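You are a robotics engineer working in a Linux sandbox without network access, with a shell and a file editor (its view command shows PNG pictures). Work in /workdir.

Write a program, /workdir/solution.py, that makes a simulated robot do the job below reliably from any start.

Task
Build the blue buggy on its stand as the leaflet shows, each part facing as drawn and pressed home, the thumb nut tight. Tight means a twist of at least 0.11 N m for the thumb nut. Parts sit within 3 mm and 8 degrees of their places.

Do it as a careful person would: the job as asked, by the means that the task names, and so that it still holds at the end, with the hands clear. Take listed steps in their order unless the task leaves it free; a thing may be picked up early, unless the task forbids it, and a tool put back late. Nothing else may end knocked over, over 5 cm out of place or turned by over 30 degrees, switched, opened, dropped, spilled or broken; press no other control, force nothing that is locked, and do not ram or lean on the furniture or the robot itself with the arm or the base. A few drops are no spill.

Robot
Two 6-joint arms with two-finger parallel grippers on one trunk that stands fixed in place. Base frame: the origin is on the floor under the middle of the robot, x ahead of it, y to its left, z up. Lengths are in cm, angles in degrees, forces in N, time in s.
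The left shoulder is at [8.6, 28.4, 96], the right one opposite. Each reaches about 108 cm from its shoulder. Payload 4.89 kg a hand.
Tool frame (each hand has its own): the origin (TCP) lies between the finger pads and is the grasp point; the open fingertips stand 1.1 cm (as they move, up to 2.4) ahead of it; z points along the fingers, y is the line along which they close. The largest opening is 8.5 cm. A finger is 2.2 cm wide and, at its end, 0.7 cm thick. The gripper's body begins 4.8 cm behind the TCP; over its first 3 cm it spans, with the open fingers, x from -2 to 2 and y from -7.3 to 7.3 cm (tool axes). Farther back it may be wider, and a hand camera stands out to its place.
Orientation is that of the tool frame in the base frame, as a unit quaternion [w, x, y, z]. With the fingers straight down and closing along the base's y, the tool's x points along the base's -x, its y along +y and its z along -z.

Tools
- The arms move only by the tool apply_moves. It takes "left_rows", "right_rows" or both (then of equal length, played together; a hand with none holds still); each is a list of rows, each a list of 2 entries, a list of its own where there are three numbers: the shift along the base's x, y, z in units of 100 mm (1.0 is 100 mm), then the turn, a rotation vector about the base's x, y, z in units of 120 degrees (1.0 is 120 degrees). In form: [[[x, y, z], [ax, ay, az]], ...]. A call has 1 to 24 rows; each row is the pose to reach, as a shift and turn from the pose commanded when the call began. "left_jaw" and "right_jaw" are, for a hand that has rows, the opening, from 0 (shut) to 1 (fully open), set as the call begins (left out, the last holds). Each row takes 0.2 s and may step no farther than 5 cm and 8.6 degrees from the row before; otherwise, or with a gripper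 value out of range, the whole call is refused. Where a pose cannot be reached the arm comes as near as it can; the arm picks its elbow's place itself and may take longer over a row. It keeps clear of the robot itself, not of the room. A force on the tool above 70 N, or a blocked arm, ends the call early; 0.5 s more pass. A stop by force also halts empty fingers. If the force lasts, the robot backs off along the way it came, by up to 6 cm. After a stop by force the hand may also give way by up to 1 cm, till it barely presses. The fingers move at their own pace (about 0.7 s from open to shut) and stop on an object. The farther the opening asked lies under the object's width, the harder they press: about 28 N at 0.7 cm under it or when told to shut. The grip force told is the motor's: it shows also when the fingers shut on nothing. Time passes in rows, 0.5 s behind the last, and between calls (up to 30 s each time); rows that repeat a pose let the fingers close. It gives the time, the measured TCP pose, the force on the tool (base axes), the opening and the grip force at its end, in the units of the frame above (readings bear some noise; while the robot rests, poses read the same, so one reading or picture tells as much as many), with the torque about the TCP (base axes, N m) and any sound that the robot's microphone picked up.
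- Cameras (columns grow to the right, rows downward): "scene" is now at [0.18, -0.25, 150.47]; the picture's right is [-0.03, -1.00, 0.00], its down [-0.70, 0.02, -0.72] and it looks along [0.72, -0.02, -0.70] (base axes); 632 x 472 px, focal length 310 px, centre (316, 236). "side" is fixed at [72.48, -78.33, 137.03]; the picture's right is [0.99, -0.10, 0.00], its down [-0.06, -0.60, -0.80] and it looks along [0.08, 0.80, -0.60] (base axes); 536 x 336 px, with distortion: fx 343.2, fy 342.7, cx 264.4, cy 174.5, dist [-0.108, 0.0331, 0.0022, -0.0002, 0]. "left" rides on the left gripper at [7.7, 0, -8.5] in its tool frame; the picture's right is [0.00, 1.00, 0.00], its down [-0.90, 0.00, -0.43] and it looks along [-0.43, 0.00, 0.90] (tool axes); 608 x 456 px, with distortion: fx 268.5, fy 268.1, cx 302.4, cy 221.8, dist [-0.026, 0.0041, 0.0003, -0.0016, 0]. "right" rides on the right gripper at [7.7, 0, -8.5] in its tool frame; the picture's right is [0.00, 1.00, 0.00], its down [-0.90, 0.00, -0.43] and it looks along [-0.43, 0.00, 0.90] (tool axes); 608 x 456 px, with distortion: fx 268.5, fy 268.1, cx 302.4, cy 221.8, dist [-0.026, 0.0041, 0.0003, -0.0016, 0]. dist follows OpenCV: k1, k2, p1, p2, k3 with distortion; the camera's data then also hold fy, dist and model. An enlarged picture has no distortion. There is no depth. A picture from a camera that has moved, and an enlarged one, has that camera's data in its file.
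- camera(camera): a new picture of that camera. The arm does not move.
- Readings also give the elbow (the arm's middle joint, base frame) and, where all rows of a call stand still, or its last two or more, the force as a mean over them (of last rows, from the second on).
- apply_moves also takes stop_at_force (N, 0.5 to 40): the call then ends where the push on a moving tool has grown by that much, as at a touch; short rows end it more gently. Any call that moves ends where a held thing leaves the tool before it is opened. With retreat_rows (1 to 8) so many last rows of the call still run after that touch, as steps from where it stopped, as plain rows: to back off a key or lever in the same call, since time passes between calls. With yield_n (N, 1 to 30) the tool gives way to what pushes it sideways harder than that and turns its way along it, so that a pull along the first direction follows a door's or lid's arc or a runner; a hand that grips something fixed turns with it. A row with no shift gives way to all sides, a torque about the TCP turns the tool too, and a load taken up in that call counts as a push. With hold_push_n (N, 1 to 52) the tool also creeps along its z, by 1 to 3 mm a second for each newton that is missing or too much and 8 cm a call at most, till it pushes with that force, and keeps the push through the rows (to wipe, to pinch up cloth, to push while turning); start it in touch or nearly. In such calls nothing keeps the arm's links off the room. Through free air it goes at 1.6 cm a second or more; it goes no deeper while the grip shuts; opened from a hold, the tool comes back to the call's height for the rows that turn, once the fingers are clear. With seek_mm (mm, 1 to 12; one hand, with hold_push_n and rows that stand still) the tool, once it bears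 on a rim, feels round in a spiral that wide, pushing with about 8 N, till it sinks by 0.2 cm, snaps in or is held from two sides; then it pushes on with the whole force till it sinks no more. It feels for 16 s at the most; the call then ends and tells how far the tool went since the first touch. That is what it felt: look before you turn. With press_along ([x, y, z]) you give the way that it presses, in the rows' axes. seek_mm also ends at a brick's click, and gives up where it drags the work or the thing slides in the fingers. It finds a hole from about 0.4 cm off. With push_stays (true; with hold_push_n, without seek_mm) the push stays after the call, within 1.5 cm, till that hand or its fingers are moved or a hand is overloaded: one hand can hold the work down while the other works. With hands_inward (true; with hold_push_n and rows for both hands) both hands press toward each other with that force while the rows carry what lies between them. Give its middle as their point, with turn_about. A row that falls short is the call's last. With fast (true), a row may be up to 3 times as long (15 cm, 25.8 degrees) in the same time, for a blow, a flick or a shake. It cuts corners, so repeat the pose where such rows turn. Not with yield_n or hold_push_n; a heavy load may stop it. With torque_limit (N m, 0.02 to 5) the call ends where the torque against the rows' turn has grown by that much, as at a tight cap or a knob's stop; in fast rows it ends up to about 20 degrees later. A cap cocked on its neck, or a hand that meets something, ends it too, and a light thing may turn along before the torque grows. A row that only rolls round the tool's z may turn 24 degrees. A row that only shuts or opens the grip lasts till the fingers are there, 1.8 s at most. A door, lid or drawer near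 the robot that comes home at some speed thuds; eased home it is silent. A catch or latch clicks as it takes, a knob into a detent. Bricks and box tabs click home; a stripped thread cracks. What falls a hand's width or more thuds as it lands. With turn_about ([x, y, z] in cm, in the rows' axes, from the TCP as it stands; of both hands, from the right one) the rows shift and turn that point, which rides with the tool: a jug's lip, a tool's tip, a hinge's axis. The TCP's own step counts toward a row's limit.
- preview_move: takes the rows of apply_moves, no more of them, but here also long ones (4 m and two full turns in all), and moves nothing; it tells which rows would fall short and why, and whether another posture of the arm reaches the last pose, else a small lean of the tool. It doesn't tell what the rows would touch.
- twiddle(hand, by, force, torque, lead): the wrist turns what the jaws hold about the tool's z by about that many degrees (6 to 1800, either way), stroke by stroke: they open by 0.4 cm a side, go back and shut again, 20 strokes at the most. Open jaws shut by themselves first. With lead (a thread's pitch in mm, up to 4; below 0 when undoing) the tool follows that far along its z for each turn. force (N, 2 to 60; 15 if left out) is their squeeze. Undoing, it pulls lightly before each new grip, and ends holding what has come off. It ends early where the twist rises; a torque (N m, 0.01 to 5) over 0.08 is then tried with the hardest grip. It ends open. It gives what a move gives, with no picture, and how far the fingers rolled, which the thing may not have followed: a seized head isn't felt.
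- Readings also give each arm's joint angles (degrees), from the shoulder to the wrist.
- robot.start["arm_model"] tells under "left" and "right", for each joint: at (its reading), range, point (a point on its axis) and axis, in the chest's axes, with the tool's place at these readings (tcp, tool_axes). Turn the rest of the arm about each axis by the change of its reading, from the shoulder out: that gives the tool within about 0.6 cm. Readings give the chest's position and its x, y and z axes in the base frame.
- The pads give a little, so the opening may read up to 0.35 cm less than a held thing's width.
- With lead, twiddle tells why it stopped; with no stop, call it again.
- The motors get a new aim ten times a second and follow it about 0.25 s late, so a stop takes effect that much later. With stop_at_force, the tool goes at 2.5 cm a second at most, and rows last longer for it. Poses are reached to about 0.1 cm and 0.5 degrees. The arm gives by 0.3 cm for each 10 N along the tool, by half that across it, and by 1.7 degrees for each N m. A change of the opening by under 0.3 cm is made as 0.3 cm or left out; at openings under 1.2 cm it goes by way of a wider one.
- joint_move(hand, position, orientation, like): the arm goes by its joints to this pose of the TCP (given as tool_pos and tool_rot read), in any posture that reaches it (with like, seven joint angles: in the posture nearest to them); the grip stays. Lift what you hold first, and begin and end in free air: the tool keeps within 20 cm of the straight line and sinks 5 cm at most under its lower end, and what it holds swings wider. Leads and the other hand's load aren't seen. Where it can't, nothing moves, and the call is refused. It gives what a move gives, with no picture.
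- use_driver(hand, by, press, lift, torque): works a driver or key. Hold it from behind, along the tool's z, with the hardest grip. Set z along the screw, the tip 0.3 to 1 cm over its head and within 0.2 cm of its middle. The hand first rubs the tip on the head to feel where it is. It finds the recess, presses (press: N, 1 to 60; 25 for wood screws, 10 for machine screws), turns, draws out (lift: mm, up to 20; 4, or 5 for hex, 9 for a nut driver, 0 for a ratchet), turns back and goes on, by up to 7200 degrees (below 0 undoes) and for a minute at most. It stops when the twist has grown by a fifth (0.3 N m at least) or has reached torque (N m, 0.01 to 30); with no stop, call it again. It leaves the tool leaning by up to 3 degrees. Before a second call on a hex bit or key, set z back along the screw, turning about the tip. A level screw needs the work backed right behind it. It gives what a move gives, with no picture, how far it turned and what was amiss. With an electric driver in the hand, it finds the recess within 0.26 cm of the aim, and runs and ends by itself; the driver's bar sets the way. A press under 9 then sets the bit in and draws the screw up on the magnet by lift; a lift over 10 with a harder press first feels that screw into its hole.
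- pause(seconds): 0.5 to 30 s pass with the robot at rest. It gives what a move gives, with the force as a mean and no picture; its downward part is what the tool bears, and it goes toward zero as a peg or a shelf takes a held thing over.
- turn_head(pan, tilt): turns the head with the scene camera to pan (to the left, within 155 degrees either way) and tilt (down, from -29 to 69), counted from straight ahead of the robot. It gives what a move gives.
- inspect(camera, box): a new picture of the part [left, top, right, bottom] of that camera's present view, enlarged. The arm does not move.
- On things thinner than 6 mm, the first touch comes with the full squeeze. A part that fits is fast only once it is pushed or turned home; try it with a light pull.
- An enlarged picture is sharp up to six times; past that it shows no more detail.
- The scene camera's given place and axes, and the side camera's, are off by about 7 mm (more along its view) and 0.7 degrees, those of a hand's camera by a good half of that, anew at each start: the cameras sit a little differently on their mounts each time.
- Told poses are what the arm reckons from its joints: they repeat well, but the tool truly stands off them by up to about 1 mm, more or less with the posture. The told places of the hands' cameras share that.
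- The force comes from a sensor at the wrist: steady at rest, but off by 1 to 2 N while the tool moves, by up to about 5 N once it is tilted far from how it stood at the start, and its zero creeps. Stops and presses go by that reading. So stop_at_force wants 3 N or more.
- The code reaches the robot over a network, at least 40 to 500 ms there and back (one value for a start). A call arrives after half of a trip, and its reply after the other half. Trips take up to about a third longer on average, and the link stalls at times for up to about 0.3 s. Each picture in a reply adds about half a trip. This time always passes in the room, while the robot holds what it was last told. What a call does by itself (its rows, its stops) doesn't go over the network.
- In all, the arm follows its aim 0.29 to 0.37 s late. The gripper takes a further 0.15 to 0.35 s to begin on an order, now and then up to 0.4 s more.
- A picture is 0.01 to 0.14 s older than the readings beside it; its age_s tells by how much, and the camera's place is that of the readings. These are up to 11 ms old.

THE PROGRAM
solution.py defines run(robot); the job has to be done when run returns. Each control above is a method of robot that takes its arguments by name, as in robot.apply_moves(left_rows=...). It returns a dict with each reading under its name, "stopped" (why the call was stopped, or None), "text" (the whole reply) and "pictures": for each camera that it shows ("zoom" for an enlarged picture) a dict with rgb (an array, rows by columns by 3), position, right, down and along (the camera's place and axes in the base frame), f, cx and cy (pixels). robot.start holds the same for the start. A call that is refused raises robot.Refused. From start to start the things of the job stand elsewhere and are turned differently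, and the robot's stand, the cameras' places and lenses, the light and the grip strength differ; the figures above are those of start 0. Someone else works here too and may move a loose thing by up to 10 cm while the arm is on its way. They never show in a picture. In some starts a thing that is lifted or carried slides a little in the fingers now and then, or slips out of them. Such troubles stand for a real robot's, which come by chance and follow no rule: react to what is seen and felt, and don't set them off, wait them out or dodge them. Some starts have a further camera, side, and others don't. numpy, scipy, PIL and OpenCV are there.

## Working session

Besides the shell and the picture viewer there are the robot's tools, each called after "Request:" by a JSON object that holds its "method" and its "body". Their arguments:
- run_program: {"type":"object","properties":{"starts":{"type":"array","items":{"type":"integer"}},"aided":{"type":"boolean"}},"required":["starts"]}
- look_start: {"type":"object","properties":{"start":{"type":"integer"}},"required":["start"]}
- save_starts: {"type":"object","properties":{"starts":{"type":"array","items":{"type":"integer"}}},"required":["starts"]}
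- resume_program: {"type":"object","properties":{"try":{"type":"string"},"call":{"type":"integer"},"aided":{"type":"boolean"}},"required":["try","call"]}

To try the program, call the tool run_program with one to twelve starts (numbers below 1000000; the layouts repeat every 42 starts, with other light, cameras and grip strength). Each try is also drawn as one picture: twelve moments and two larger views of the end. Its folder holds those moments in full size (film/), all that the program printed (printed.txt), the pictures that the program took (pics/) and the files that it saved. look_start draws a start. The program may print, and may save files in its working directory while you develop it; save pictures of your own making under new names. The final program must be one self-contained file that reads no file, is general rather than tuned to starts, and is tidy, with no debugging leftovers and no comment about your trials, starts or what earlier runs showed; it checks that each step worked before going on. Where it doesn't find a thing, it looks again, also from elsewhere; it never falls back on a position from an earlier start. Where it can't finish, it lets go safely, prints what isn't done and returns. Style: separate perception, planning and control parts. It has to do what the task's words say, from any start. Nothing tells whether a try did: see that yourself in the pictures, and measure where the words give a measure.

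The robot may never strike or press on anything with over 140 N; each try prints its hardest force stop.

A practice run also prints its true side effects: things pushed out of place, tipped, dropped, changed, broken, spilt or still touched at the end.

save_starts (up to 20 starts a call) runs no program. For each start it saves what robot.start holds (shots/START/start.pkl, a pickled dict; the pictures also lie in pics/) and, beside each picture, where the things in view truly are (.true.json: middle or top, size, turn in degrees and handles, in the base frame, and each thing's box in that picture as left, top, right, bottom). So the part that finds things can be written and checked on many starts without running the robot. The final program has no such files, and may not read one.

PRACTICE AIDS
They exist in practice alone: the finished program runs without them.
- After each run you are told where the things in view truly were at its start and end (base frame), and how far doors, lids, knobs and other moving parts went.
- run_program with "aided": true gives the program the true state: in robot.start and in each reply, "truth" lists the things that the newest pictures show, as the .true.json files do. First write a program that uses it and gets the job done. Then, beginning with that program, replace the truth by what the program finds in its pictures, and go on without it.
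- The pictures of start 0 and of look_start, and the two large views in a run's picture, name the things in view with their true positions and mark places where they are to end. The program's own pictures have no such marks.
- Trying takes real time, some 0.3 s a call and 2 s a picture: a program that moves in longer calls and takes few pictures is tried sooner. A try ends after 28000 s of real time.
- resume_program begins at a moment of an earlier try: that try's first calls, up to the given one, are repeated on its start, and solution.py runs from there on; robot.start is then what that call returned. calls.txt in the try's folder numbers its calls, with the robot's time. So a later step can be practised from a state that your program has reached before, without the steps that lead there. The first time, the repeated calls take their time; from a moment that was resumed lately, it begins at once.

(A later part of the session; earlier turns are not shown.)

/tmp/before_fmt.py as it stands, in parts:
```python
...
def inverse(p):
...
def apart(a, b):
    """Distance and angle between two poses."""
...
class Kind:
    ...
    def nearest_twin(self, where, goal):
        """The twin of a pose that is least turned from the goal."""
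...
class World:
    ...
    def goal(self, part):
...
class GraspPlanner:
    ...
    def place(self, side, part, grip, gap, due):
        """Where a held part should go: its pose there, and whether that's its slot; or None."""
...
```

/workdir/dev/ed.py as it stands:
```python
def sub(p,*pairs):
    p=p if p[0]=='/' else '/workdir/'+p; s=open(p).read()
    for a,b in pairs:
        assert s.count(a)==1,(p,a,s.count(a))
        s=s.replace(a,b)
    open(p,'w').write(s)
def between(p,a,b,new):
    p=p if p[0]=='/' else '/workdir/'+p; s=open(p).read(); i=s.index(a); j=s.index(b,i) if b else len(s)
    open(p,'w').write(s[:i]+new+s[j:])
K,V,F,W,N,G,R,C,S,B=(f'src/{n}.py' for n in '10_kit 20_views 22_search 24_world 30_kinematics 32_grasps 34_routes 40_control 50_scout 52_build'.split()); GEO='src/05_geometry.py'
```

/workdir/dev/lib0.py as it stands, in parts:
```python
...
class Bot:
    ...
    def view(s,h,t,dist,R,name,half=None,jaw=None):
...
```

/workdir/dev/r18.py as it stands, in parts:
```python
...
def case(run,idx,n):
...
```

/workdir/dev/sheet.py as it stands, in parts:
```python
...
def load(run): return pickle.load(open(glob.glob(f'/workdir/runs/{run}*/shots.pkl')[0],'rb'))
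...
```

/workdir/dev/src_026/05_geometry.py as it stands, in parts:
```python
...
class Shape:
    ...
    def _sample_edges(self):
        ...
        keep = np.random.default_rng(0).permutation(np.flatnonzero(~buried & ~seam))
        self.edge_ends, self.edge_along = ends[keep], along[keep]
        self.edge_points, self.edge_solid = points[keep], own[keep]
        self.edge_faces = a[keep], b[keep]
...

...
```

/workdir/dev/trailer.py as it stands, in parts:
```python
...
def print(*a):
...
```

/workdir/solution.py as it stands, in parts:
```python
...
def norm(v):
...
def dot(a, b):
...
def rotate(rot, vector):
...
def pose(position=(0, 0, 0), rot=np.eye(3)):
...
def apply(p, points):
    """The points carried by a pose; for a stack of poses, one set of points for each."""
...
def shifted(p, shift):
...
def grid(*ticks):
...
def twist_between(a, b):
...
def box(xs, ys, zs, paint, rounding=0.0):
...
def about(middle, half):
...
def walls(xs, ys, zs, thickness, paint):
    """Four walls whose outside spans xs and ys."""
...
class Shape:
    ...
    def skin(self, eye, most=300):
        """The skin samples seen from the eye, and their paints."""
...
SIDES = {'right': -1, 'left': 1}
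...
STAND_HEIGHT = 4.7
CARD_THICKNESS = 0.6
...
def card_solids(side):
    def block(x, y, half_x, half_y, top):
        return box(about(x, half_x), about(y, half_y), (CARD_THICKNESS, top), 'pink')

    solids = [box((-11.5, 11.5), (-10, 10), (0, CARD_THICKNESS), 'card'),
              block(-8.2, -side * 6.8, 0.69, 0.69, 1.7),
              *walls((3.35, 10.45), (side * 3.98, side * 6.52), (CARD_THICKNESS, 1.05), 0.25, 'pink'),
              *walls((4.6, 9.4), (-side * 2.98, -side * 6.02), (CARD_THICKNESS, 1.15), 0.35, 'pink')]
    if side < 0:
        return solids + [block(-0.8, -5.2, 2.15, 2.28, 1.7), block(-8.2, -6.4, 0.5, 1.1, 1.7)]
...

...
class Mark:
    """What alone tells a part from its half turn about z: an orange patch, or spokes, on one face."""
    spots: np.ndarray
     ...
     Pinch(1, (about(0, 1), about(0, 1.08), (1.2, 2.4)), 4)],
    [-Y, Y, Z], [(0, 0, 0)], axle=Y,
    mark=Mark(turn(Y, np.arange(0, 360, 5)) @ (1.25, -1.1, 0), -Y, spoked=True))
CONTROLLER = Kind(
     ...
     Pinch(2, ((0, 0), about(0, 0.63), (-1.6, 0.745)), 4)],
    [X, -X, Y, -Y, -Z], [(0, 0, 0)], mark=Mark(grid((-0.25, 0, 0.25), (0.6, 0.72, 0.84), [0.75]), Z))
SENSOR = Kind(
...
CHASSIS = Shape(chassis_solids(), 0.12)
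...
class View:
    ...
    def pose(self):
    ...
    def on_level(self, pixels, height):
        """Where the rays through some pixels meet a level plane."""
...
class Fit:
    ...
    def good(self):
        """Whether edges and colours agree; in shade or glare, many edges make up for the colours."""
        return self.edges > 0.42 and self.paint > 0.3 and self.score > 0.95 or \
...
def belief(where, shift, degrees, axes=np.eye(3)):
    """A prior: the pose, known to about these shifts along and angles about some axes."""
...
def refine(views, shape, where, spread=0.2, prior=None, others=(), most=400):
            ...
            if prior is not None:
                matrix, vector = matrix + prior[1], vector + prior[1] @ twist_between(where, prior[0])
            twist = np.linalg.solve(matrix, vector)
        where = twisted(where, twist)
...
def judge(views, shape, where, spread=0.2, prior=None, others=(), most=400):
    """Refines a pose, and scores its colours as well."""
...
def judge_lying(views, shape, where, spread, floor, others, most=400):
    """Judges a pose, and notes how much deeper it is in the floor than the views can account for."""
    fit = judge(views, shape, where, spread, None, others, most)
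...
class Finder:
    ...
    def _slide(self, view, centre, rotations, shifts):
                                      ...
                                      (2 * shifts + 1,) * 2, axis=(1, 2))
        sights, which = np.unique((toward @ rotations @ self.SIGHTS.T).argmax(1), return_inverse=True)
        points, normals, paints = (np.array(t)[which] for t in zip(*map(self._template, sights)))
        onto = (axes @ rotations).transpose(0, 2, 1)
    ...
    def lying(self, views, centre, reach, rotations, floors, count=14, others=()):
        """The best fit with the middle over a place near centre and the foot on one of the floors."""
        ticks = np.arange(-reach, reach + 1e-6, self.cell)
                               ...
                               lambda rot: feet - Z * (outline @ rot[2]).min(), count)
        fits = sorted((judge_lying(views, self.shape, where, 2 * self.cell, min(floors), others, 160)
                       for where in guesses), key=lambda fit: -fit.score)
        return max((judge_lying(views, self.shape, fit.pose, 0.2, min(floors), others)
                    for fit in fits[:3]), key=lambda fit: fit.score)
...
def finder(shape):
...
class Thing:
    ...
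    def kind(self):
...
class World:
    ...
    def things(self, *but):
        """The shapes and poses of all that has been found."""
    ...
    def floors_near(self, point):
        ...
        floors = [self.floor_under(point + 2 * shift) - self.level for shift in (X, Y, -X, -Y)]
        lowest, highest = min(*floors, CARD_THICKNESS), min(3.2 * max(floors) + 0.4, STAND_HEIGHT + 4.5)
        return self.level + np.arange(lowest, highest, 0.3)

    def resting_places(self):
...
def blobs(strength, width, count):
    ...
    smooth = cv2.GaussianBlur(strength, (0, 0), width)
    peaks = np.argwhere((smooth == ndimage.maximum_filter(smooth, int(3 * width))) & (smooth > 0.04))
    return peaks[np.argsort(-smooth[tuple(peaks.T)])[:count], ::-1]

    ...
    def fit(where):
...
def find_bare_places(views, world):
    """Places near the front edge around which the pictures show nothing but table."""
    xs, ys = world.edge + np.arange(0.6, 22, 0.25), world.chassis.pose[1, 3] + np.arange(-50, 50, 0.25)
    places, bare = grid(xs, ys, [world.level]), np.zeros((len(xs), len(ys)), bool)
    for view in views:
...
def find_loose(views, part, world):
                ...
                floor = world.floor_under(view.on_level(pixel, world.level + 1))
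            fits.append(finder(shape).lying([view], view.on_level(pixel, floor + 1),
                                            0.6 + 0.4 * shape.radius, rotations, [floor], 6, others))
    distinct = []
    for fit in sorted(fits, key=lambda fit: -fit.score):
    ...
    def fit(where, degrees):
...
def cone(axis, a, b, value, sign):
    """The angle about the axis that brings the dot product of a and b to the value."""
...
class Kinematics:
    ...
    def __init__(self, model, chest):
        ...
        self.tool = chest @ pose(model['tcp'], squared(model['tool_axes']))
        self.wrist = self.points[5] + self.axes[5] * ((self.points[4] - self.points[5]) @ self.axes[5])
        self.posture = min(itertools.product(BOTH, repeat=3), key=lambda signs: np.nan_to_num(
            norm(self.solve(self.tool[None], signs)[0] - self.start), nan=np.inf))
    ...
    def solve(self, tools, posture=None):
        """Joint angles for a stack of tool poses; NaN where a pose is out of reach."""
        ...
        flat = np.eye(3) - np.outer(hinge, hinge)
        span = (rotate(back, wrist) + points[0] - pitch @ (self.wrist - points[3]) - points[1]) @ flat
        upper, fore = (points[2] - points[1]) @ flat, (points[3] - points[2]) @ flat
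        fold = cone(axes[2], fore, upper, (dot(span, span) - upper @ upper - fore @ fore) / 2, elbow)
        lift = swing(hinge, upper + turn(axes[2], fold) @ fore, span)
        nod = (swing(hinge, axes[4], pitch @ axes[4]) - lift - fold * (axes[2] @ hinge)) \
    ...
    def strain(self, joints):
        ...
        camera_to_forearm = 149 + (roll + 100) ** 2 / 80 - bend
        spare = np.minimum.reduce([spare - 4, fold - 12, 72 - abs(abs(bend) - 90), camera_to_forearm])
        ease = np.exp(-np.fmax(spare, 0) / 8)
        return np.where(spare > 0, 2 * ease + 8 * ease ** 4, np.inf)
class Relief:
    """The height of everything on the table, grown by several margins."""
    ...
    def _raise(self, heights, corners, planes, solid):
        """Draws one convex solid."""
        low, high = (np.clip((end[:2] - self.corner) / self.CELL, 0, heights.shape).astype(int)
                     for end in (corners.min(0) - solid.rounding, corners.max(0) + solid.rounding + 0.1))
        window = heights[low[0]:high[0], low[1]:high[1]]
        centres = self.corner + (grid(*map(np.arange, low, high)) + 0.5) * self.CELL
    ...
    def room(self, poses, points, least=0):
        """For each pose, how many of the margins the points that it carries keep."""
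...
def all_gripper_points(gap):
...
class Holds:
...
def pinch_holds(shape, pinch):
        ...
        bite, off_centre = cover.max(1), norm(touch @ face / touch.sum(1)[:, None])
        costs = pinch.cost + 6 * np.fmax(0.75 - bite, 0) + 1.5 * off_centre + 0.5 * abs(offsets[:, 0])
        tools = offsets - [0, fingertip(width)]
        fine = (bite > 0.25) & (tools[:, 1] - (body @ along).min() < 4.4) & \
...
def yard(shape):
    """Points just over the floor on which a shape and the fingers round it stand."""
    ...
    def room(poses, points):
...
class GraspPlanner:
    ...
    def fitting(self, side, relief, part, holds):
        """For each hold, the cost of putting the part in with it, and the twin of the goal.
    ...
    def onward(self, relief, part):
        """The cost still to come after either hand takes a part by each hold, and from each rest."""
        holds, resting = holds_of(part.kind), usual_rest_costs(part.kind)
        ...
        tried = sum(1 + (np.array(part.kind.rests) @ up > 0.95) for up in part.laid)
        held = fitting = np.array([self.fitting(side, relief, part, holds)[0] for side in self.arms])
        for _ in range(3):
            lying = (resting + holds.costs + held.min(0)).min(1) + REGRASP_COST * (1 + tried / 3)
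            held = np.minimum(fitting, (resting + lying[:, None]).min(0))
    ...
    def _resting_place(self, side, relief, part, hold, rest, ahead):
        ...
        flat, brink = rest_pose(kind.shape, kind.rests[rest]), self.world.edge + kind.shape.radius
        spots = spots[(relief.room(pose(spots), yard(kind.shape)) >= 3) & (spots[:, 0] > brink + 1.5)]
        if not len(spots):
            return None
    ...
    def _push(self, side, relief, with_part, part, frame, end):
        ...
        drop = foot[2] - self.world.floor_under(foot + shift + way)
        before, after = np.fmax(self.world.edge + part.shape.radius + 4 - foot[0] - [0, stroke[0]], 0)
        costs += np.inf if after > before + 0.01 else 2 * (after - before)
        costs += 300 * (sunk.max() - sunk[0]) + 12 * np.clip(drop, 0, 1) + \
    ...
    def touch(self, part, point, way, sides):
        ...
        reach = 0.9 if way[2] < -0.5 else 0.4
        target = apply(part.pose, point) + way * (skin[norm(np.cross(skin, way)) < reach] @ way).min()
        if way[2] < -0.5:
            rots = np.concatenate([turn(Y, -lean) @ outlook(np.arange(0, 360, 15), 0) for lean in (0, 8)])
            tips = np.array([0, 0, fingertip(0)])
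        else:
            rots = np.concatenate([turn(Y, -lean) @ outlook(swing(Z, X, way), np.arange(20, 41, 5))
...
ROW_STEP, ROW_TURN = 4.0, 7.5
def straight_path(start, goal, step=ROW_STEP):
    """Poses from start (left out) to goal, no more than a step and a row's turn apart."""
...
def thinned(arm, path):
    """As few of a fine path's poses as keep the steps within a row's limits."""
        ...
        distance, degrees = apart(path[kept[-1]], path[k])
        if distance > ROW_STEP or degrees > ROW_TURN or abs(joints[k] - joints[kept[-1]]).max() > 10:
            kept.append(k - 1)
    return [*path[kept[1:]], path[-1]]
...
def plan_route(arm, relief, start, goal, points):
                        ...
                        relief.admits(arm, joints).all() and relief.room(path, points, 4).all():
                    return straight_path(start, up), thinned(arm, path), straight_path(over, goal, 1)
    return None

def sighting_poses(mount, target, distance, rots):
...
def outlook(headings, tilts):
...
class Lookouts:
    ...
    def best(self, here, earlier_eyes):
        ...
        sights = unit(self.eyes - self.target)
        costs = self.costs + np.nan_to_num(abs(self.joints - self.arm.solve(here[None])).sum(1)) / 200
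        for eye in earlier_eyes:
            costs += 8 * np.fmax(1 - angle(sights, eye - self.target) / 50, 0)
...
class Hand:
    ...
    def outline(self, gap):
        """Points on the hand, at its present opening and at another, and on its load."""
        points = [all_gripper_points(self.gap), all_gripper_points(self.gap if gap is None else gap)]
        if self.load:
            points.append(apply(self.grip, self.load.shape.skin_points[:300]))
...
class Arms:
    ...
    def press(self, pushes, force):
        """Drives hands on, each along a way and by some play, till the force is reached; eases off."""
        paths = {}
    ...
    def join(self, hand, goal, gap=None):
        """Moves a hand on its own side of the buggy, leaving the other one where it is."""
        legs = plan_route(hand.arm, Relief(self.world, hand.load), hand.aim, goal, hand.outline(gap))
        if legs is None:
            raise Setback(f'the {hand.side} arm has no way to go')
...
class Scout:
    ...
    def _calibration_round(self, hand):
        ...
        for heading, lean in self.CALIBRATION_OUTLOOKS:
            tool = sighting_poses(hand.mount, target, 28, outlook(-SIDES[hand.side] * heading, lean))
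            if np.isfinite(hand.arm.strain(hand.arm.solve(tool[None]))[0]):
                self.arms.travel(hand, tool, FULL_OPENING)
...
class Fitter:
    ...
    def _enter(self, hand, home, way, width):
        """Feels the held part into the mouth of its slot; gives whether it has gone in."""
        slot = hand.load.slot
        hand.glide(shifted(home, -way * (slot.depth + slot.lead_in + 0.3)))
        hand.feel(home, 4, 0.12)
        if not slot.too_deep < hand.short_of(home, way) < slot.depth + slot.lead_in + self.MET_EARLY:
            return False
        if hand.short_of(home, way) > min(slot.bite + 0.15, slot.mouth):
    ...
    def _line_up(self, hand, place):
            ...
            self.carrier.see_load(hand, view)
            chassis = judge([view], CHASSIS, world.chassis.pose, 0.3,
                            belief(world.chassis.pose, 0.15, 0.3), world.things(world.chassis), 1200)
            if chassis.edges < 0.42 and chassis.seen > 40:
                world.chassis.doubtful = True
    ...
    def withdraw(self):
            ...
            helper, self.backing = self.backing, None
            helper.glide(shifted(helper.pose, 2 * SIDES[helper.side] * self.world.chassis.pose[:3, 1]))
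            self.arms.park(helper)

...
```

```bash
cd /workdir/dev && python3 - <<'E'
from ed import *
sub(K,('''              *walls((3.35, 10.45), (side * 3.98, side * 6.52), (CARD_THICKNESS, 1.05), 0.25, 'pink'),
              *walls((4.6, 9.4), (-side * 2.98, -side * 6.02), (CARD_THICKNESS, 1.15), 0.35, 'pink')]
''','''              *walls((3.35, 10.45), (side * 3.98, side * 6.52), (face, 1.05), 0.25, 'pink'),
              *walls((4.6, 9.4), (-side * 2.98, -side * 6.02), (face, 1.15), 0.35, 'pink')]
'''),('''about(y, half_y), (CARD_THICKNESS, top), 'pink')

    solids = [box((-11.5, 11.5), (-10, 10), (0, CARD_THICKNESS), 'card'),''','''about(y, half_y), (face, top), 'pink')

    face = CARD_THICKNESS
    solids = [box((-11.5, 11.5), (-10, 10), (0, face), 'card'),'''),
('What alone tells a part from its half turn about z: an orange patch, or spokes, on one face.','What alone tells a part from its half turn about z: an orange patch or spokes on a face.'),
('''[(0, 0, 0)], mark=Mark(grid((-0.25''','''[(0, 0, 0)],
    mark=Mark(grid((-0.25'''))
sub(V,('Whether edges and colours agree; in shade or glare, many edges make up for the colours.','Whether edges and colours agree; in shade or glare, many edges make up for colours.'),
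('''                matrix, vector = matrix + prior[1], vector + prior[1] @ twist_between(where, prior[0])
''','''                matrix = matrix + prior[1]
                vector = vector + prior[1] @ twist_between(where, prior[0])
'''))
sub(F,('Judges a pose, and notes how much deeper it is in the floor than the views can account for.','Judges a pose, and notes how much deeper it is in the floor than the views account for.'),
('''        sights, which = np.unique((toward @ rotations @ self.SIGHTS.T).argmax(1), return_inverse=True)
''','''        nearest = (toward @ rotations @ self.SIGHTS.T).argmax(1)
        sights, which = np.unique(nearest, return_inverse=True)
'''),('The best fit with the middle over a place near centre and the foot on one of the floors.','The best fit with its middle near the centre and its foot on one of the floors.'),
('''        fits = sorted((judge_lying(views, self.shape, where, 2 * self.cell, min(floors), others, 160)
                       for where in guesses), key=lambda fit: -fit.score)
''','''        fits = [judge_lying(views, self.shape, where, 2 * self.cell, min(floors), others, 160)
                for where in guesses]
        fits.sort(key=lambda fit: -fit.score)
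'''))
sub(W,('''        lowest, highest = min(*floors, CARD_THICKNESS), min(3.2 * max(floors) + 0.4, STAND_HEIGHT + 4.5)
        return self.level + np.arange(lowest, highest, 0.3)
''','''        highest = min(3.2 * max(floors) + 0.4, STAND_HEIGHT + 4.5)
        return self.level + np.arange(min(*floors, CARD_THICKNESS), highest, 0.3)
'''),('''    peaks = np.argwhere((smooth == ndimage.maximum_filter(smooth, int(3 * width))) & (smooth > 0.04))
''','''    highest = ndimage.maximum_filter(smooth, int(3 * width))
    peaks = np.argwhere((smooth == highest) & (smooth > 0.04))
'''),('''    xs, ys = world.edge + np.arange(0.6, 22, 0.25), world.chassis.pose[1, 3] + np.arange(-50, 50, 0.25)
''','''    xs = world.edge + np.arange(0.6, 22, 0.25)
    ys = world.chassis.pose[1, 3] + np.arange(-50, 50, 0.25)
'''),('''            fits.append(finder(shape).lying([view], view.on_level(pixel, floor + 1),
                                            0.6 + 0.4 * shape.radius, rotations, [floor], 6, others))
''','''            near, reach = view.on_level(pixel, floor + 1), 0.6 + 0.4 * shape.radius
            fits.append(finder(shape).lying([view], near, reach, rotations, [floor], 6, others))
'''))
sub(N,('''        self.wrist = self.points[5] + self.axes[5] * ((self.points[4] - self.points[5]) @ self.axes[5])
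''','''        to_wrist = (self.points[4] - self.points[5]) @ self.axes[5]
        self.wrist = self.points[5] + self.axes[5] * to_wrist
'''),('''        span = (rotate(back, wrist) + points[0] - pitch @ (self.wrist - points[3]) - points[1]) @ flat
''','''        forearm_end = rotate(back, wrist) + points[0] - pitch @ (self.wrist - points[3])
        span = (forearm_end - points[1]) @ flat
'''),('''        fold = cone(axes[2], fore, upper, (dot(span, span) - upper @ upper - fore @ fore) / 2, elbow)
''','''        stretch = (dot(span, span) - upper @ upper - fore @ fore) / 2
        fold = cone(axes[2], fore, upper, stretch, elbow)
'''),('''        spare = np.minimum.reduce([spare - 4, fold - 12, 72 - abs(abs(bend) - 90), camera_to_forearm])
''','''        spare = np.min([spare - 4, fold - 12, 72 - abs(abs(bend) - 90), camera_to_forearm], axis=0)
'''),('''        low, high = (np.clip((end[:2] - self.corner) / self.CELL, 0, heights.shape).astype(int)
                     for end in (corners.min(0) - solid.rounding, corners.max(0) + solid.rounding + 0.1))
''','''        ends = corners.min(0) - solid.rounding, corners.max(0) + solid.rounding + 0.1
        low, high = (np.clip((end[:2] - self.corner) / self.CELL, 0, heights.shape).astype(int)
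                     for end in ends)
'''))
sub(G,('''1.5 * off_centre + 0.5 * abs(offsets[:, 0])
''','''1.5 * off_centre + \\
            0.5 * abs(offsets[:, 0])
'''),('The cost still to come after either hand takes a part by each hold, and from each rest.','The cost to come after either hand takes a part by each hold, and from each rest.'),
('''        held = fitting = np.array([self.fitting(side, relief, part, holds)[0] for side in self.arms])
''','''        fitting = np.array([self.fitting(side, relief, part, holds)[0] for side in self.arms])
        held = fitting
'''),('''        spots = spots[(relief.room(pose(spots), yard(kind.shape)) >= 3) & (spots[:, 0] > brink + 1.5)]
''','''        roomy = relief.room(pose(spots), yard(kind.shape)) >= 3
        spots = spots[roomy & (spots[:, 0] > brink + 1.5)]
'''),('''        before, after = np.fmax(self.world.edge + part.shape.radius + 4 - foot[0] - [0, stroke[0]], 0)
''','''        brink = self.world.edge + part.shape.radius + 4
        before, after = np.fmax(brink - foot[0] - [0, stroke[0]], 0)
'''),('''        target = apply(part.pose, point) + way * (skin[norm(np.cross(skin, way)) < reach] @ way).min()
''','''        first_met = (skin[norm(np.cross(skin, way)) < reach] @ way).min()
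        target = apply(part.pose, point) + way * first_met
'''),('''outlook(np.arange(0, 360, 15), 0) for lean in (0, 8)])
''','''outlook(np.arange(0, 360, 15), 0)
                                   for lean in (0, 8)])
'''))
sub(R,('''        if distance > ROW_STEP or degrees > ROW_TURN or abs(joints[k] - joints[kept[-1]]).max() > 10:
''','''        joint_turn = abs(joints[k] - joints[kept[-1]]).max()
        if distance > ROW_STEP or degrees > ROW_TURN or joint_turn > 10:
'''),('''                    return straight_path(start, up), thinned(arm, path), straight_path(over, goal, 1)
''','''                    descent = straight_path(over, goal, 1)
                    return straight_path(start, up), thinned(arm, path), descent
'''),('''        costs = self.costs + np.nan_to_num(abs(self.joints - self.arm.solve(here[None])).sum(1)) / 200
''','''        travel = abs(self.joints - self.arm.solve(here[None])).sum(1)
        costs = self.costs + np.nan_to_num(travel) / 200
'''))
sub(C,('''        points = [all_gripper_points(self.gap), all_gripper_points(self.gap if gap is None else gap)]
''','''        points = [all_gripper_points(width) for width in (self.gap, gap) if width is not None]
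'''),('Drives hands on, each along a way and by some play, till the force is reached; eases off.','Drives hands on, each along a way and by some play, up to the force; then eases off.'),
('''        legs = plan_route(hand.arm, Relief(self.world, hand.load), hand.aim, goal, hand.outline(gap))
''','''        relief = Relief(self.world, hand.load)
        legs = plan_route(hand.arm, relief, hand.aim, goal, hand.outline(gap))
'''))
sub(S,('''            tool = sighting_poses(hand.mount, target, 28, outlook(-SIDES[hand.side] * heading, lean))
''','''            rot = outlook(-SIDES[hand.side] * heading, lean)
            tool = sighting_poses(hand.mount, target, 28, rot)
'''))
sub(B,('''        if not slot.too_deep < hand.short_of(home, way) < slot.depth + slot.lead_in + self.MET_EARLY:
''','''        if not slot.too_deep < hand.short_of(home, way) < rim + self.MET_EARLY:
'''),('''        slot = hand.load.slot
        hand.glide(shifted(home, -way * (slot.depth + slot.lead_in + 0.3)))
''','''        slot = hand.load.slot
        rim = slot.depth + slot.lead_in
        hand.glide(shifted(home, -way * (rim + 0.3)))
'''),('''            chassis = judge([view], CHASSIS, world.chassis.pose, 0.3,
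                            belief(world.chassis.pose, 0.15, 0.3), world.things(world.chassis), 1200)
''','''            prior = belief(world.chassis.pose, 0.15, 0.3)
            chassis = judge([view], CHASSIS, world.chassis.pose, 0.3, prior,
                            world.things(world.chassis), 1200)
'''),('''            helper.glide(shifted(helper.pose, 2 * SIDES[helper.side] * self.world.chassis.pose[:3, 1]))
''','''            outward = SIDES[helper.side] * self.world.chassis.pose[:3, 1]
            helper.glide(shifted(helper.pose, 2 * outward))
'''))
E
cd .. && python3 dev/build.py final && awk 'length>100' solution.py | wc -l; python3 -m pyflakes solution.py 2>&1 | head; python3 - <<'E'
import ast,re,collections
src=open('/workdir/solution.py').read(); t=ast.parse(src)
names=collections.Counter(re.findall(r'[A-Za-z_]\w*',src))
for n in ast.walk(t):
    if isinstance(n,(ast.FunctionDef,ast.ClassDef)) and names[n.name]<2: print('unused def',n.name)
    if isinstance(n,ast.Name) and isinstance(n.ctx,ast.Store) and names[n.id]<2: print('unused name',n.id)
    if isinstance(n,ast.Attribute) and isinstance(n.ctx,ast.Store) and names[n.attr]<2: print('unused attr',n.attr)
for f in ast.walk(t):
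    if isinstance(f,ast.FunctionDef):
        loads={n.id for n in ast.walk(f) if isinstance(n,ast.Name) and isinstance(n.ctx,ast.Load)}
        for n in ast.walk(f):
            if isinstance(n,ast.Name) and isinstance(n.ctx,ast.Store) and n.id not in loads and n.id!='_': print(f.name,'local',n.id)
        for a in f.args.args:
            if a.arg not in loads and a.arg!='self': print(f.name,'arg',a.arg)
E
cat dev/r33.py | head -30
```

```text
2903 lines
0
python3.13: No module named pyflakes
unused def run
unused def __getitem__
unused attr edge_ends
unused attr edge_along
from r18 import *
for run,idx,n in (('024_start134',11,601),('024_start139',12,634),('024_start143',9,404)):
    w,pl,p=case(run,idx,n); t=time.time()
    k=pl.pick(p); print(run,p.pose[2,:3],k.side,round(k.cost,1),'w',k.hold.widths,'hold',round(k.hold.costs,1),'tilt',round(tilt(k.twin@k.hold.poses)),k.hold.poses[:3,3],'lying',pl.onward(Relief(w,p),p)[1])
    p.pose=k.twin; where,slot=pl.place(k.side,p,inverse(k.hold.poses),k.hold.widths,True); print('   ->',slot,where[:3,3],where[2,:3],round(tilt(where@k.hold.poses)),round(time.time()-t))
    if not slot:
        p.pose=where; k=pl.pick(p); print('   ',k.side,round(k.cost,1),'w',k.hold.widths,'hold',round(k.hold.costs,1),'tilt',round(tilt(k.twin@k.hold.poses)),k.hold.poses[:3,3])
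```

```bash
cd /workdir/dev && python3 - <<'E'
from ed import *
sub(GEO,('        self.edge_ends, self.edge_along = ends[keep], along[keep]\n',''))
E
cd .. && python3 dev/build.py && cat dev/r18.py | head -20; for r in 169 175 183 172 194 134; do grep -A9 "install motor clamp" runs/026_start$r/log.txt | grep -E "install|PICK"; done
```

```text
3034 lines
from env import *
def case(run,idx,n):
    V,F=looks(run); st=state_at(run,n)['state']; w,pl=planner_of(st); p=w.parts[idx]
    c=[T for ns,s,l,T in F if n in ns and l=='find_near']
    if c: p.pose=c[0]
    return w,pl,p
if __name__=='__main__':
  for run,idx,n in (('022_start92',11,543),('022_start91',12,589),('022_start46',12,488),('022_start95',12,546)):
    w,pl,p=case(run,idx,n); relief=Relief(w,p); ahead,lying=pl.onward(relief,p); H=holds_of(LAMP)
    print(run,p.middle,p.pose[2,:3],'edge',w.edge,'lying',lying,'low',apply(p.pose,p.shape.outline)[:,2].min()-w.level)
    for side in SIDES:
        c,_=least_over_twins(LAMP,p.pose,H,partial(pl.stance,side,relief)); f=pl.fitting(side,relief,p,H)[0]
        for wd in np.unique(H.widths):
            m=H.widths==wd
            print('  ',side,round(wd,2),m.sum(),'stance',np.isfinite(c[m]).sum(),'ahead',np.isfinite(ahead[side][m]).sum(),'both',np.isfinite((c+ahead[side])[m]).sum(),'fit',np.isfinite(f[m]).sum())
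===== install motor clamp from call 159 real 457
   PICK motor clamp left cost 0.8 hold 0.0 w 2.00 open 3.5 tilt 0 at [ 0.   -0.   -1.93]
===== install motor clamp from call 158 real 451
   PICK motor clamp left cost 0.8 hold 0.0 w 2.00 open 3.5 tilt 1 at [ 0.   -0.   -1.93]
===== install motor clamp from call 176 real 496
   PICK motor clamp left cost 1.3 hold 0.0 w 2.00 open 3.5 tilt 1 at [ 0.   -0.   -1.93]
===== install motor clamp from call 155 real 478
   PICK motor clamp left cost 1.2 hold 0.0 w 2.00 open 3.5 tilt 1 at [ 0.   -0.   -1.93]
===== install motor clamp from call 148 real 405
   PICK motor clamp left cost 1.1 hold 0.0 w 2.00 open 3.5 tilt 0 at [ 0.   -0.   -1.93]
===== install motor clamp from call 157 real 470
   PICK motor clamp left cost 0.8 hold 0.0 w 2.00 open 3.5 tilt 1 at [ 0.   -0.   -1.93]
```

```bash
cd /workdir/dev && cat > r34.py <<'E'
from r18 import *
for run,n in (('026_start169',159),('026_start183',176),('026_start194',148)):
    w,pl,p=case(run,2,n); t=time.time()
    p.pose=p.kind.nearest_twin(p.pose,w.goal(p))
    k=pl.pick(p); print(run,k.side,round(k.cost,1),k.hold.poses[:3,3],apart(k.twin,p.pose))
    p.pose=k.twin; where,slot=pl.place(k.side,p,inverse(k.hold.poses),k.hold.widths,True); print('   ->',slot,apart(where,w.goal(p)),round(time.time()-t))
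E
python3 r34.py; python3 r33.py 2>&1 | cut -c1-200
```

```text
026_start169 left 0.8 [0.   0.   1.93] (np.float64(0.0), np.float64(0.0))
   -> True (np.float64(0.0), np.float64(0.0)) 4
026_start183 left 1.3 [0.   0.   1.93] (np.float64(0.0), np.float64(0.0))
   -> True (np.float64(0.0), np.float64(0.0)) 4
026_start194 left 1.1 [0.   0.   1.93] (np.float64(0.0), np.float64(0.0))
   -> True (np.float64(0.0), np.float64(0.0)) 3
024_start134 [-1.  0. -0.] right 14.4 w 1.6 hold 1.3 tilt 45 [-1.97  0.    0.95] lying [23.56 18.13 24.32 24.11 24.47 20.32 10.3 ]
   -> False [ 77.73 -35.07  76.08] [0. 0. 1.] 45 3
    right 0.3 w 1.73 hold 0.2 tilt 0 [ 0.04 -0.3   1.94]
024_start139 [-1.   -0.    0.01] left 25.6 w 1.6 hold 1.2 tilt 8 [-2.3   0.   -0.28] lying [18.13 23.56 24.32 24.12 20.32 24.47 10.3 ]
   -> False [81.38 -8.61 75.57] [-1.  0.  0.] 8 2
    right 14.4 w 1.6 hold 1.3 tilt 45 [-1.97  0.    0.95]
024_start143 [ 1.   -0.02 -0.01] left 23.0 w 2.58 hold 3.6 tilt 68 [1.39 0.   2.57] lying [31.77 23.2  44.65 44.65 39.8 ]
   -> True [78.8   9.93 80.87] [ 0. -0.  1.] 22 1
```

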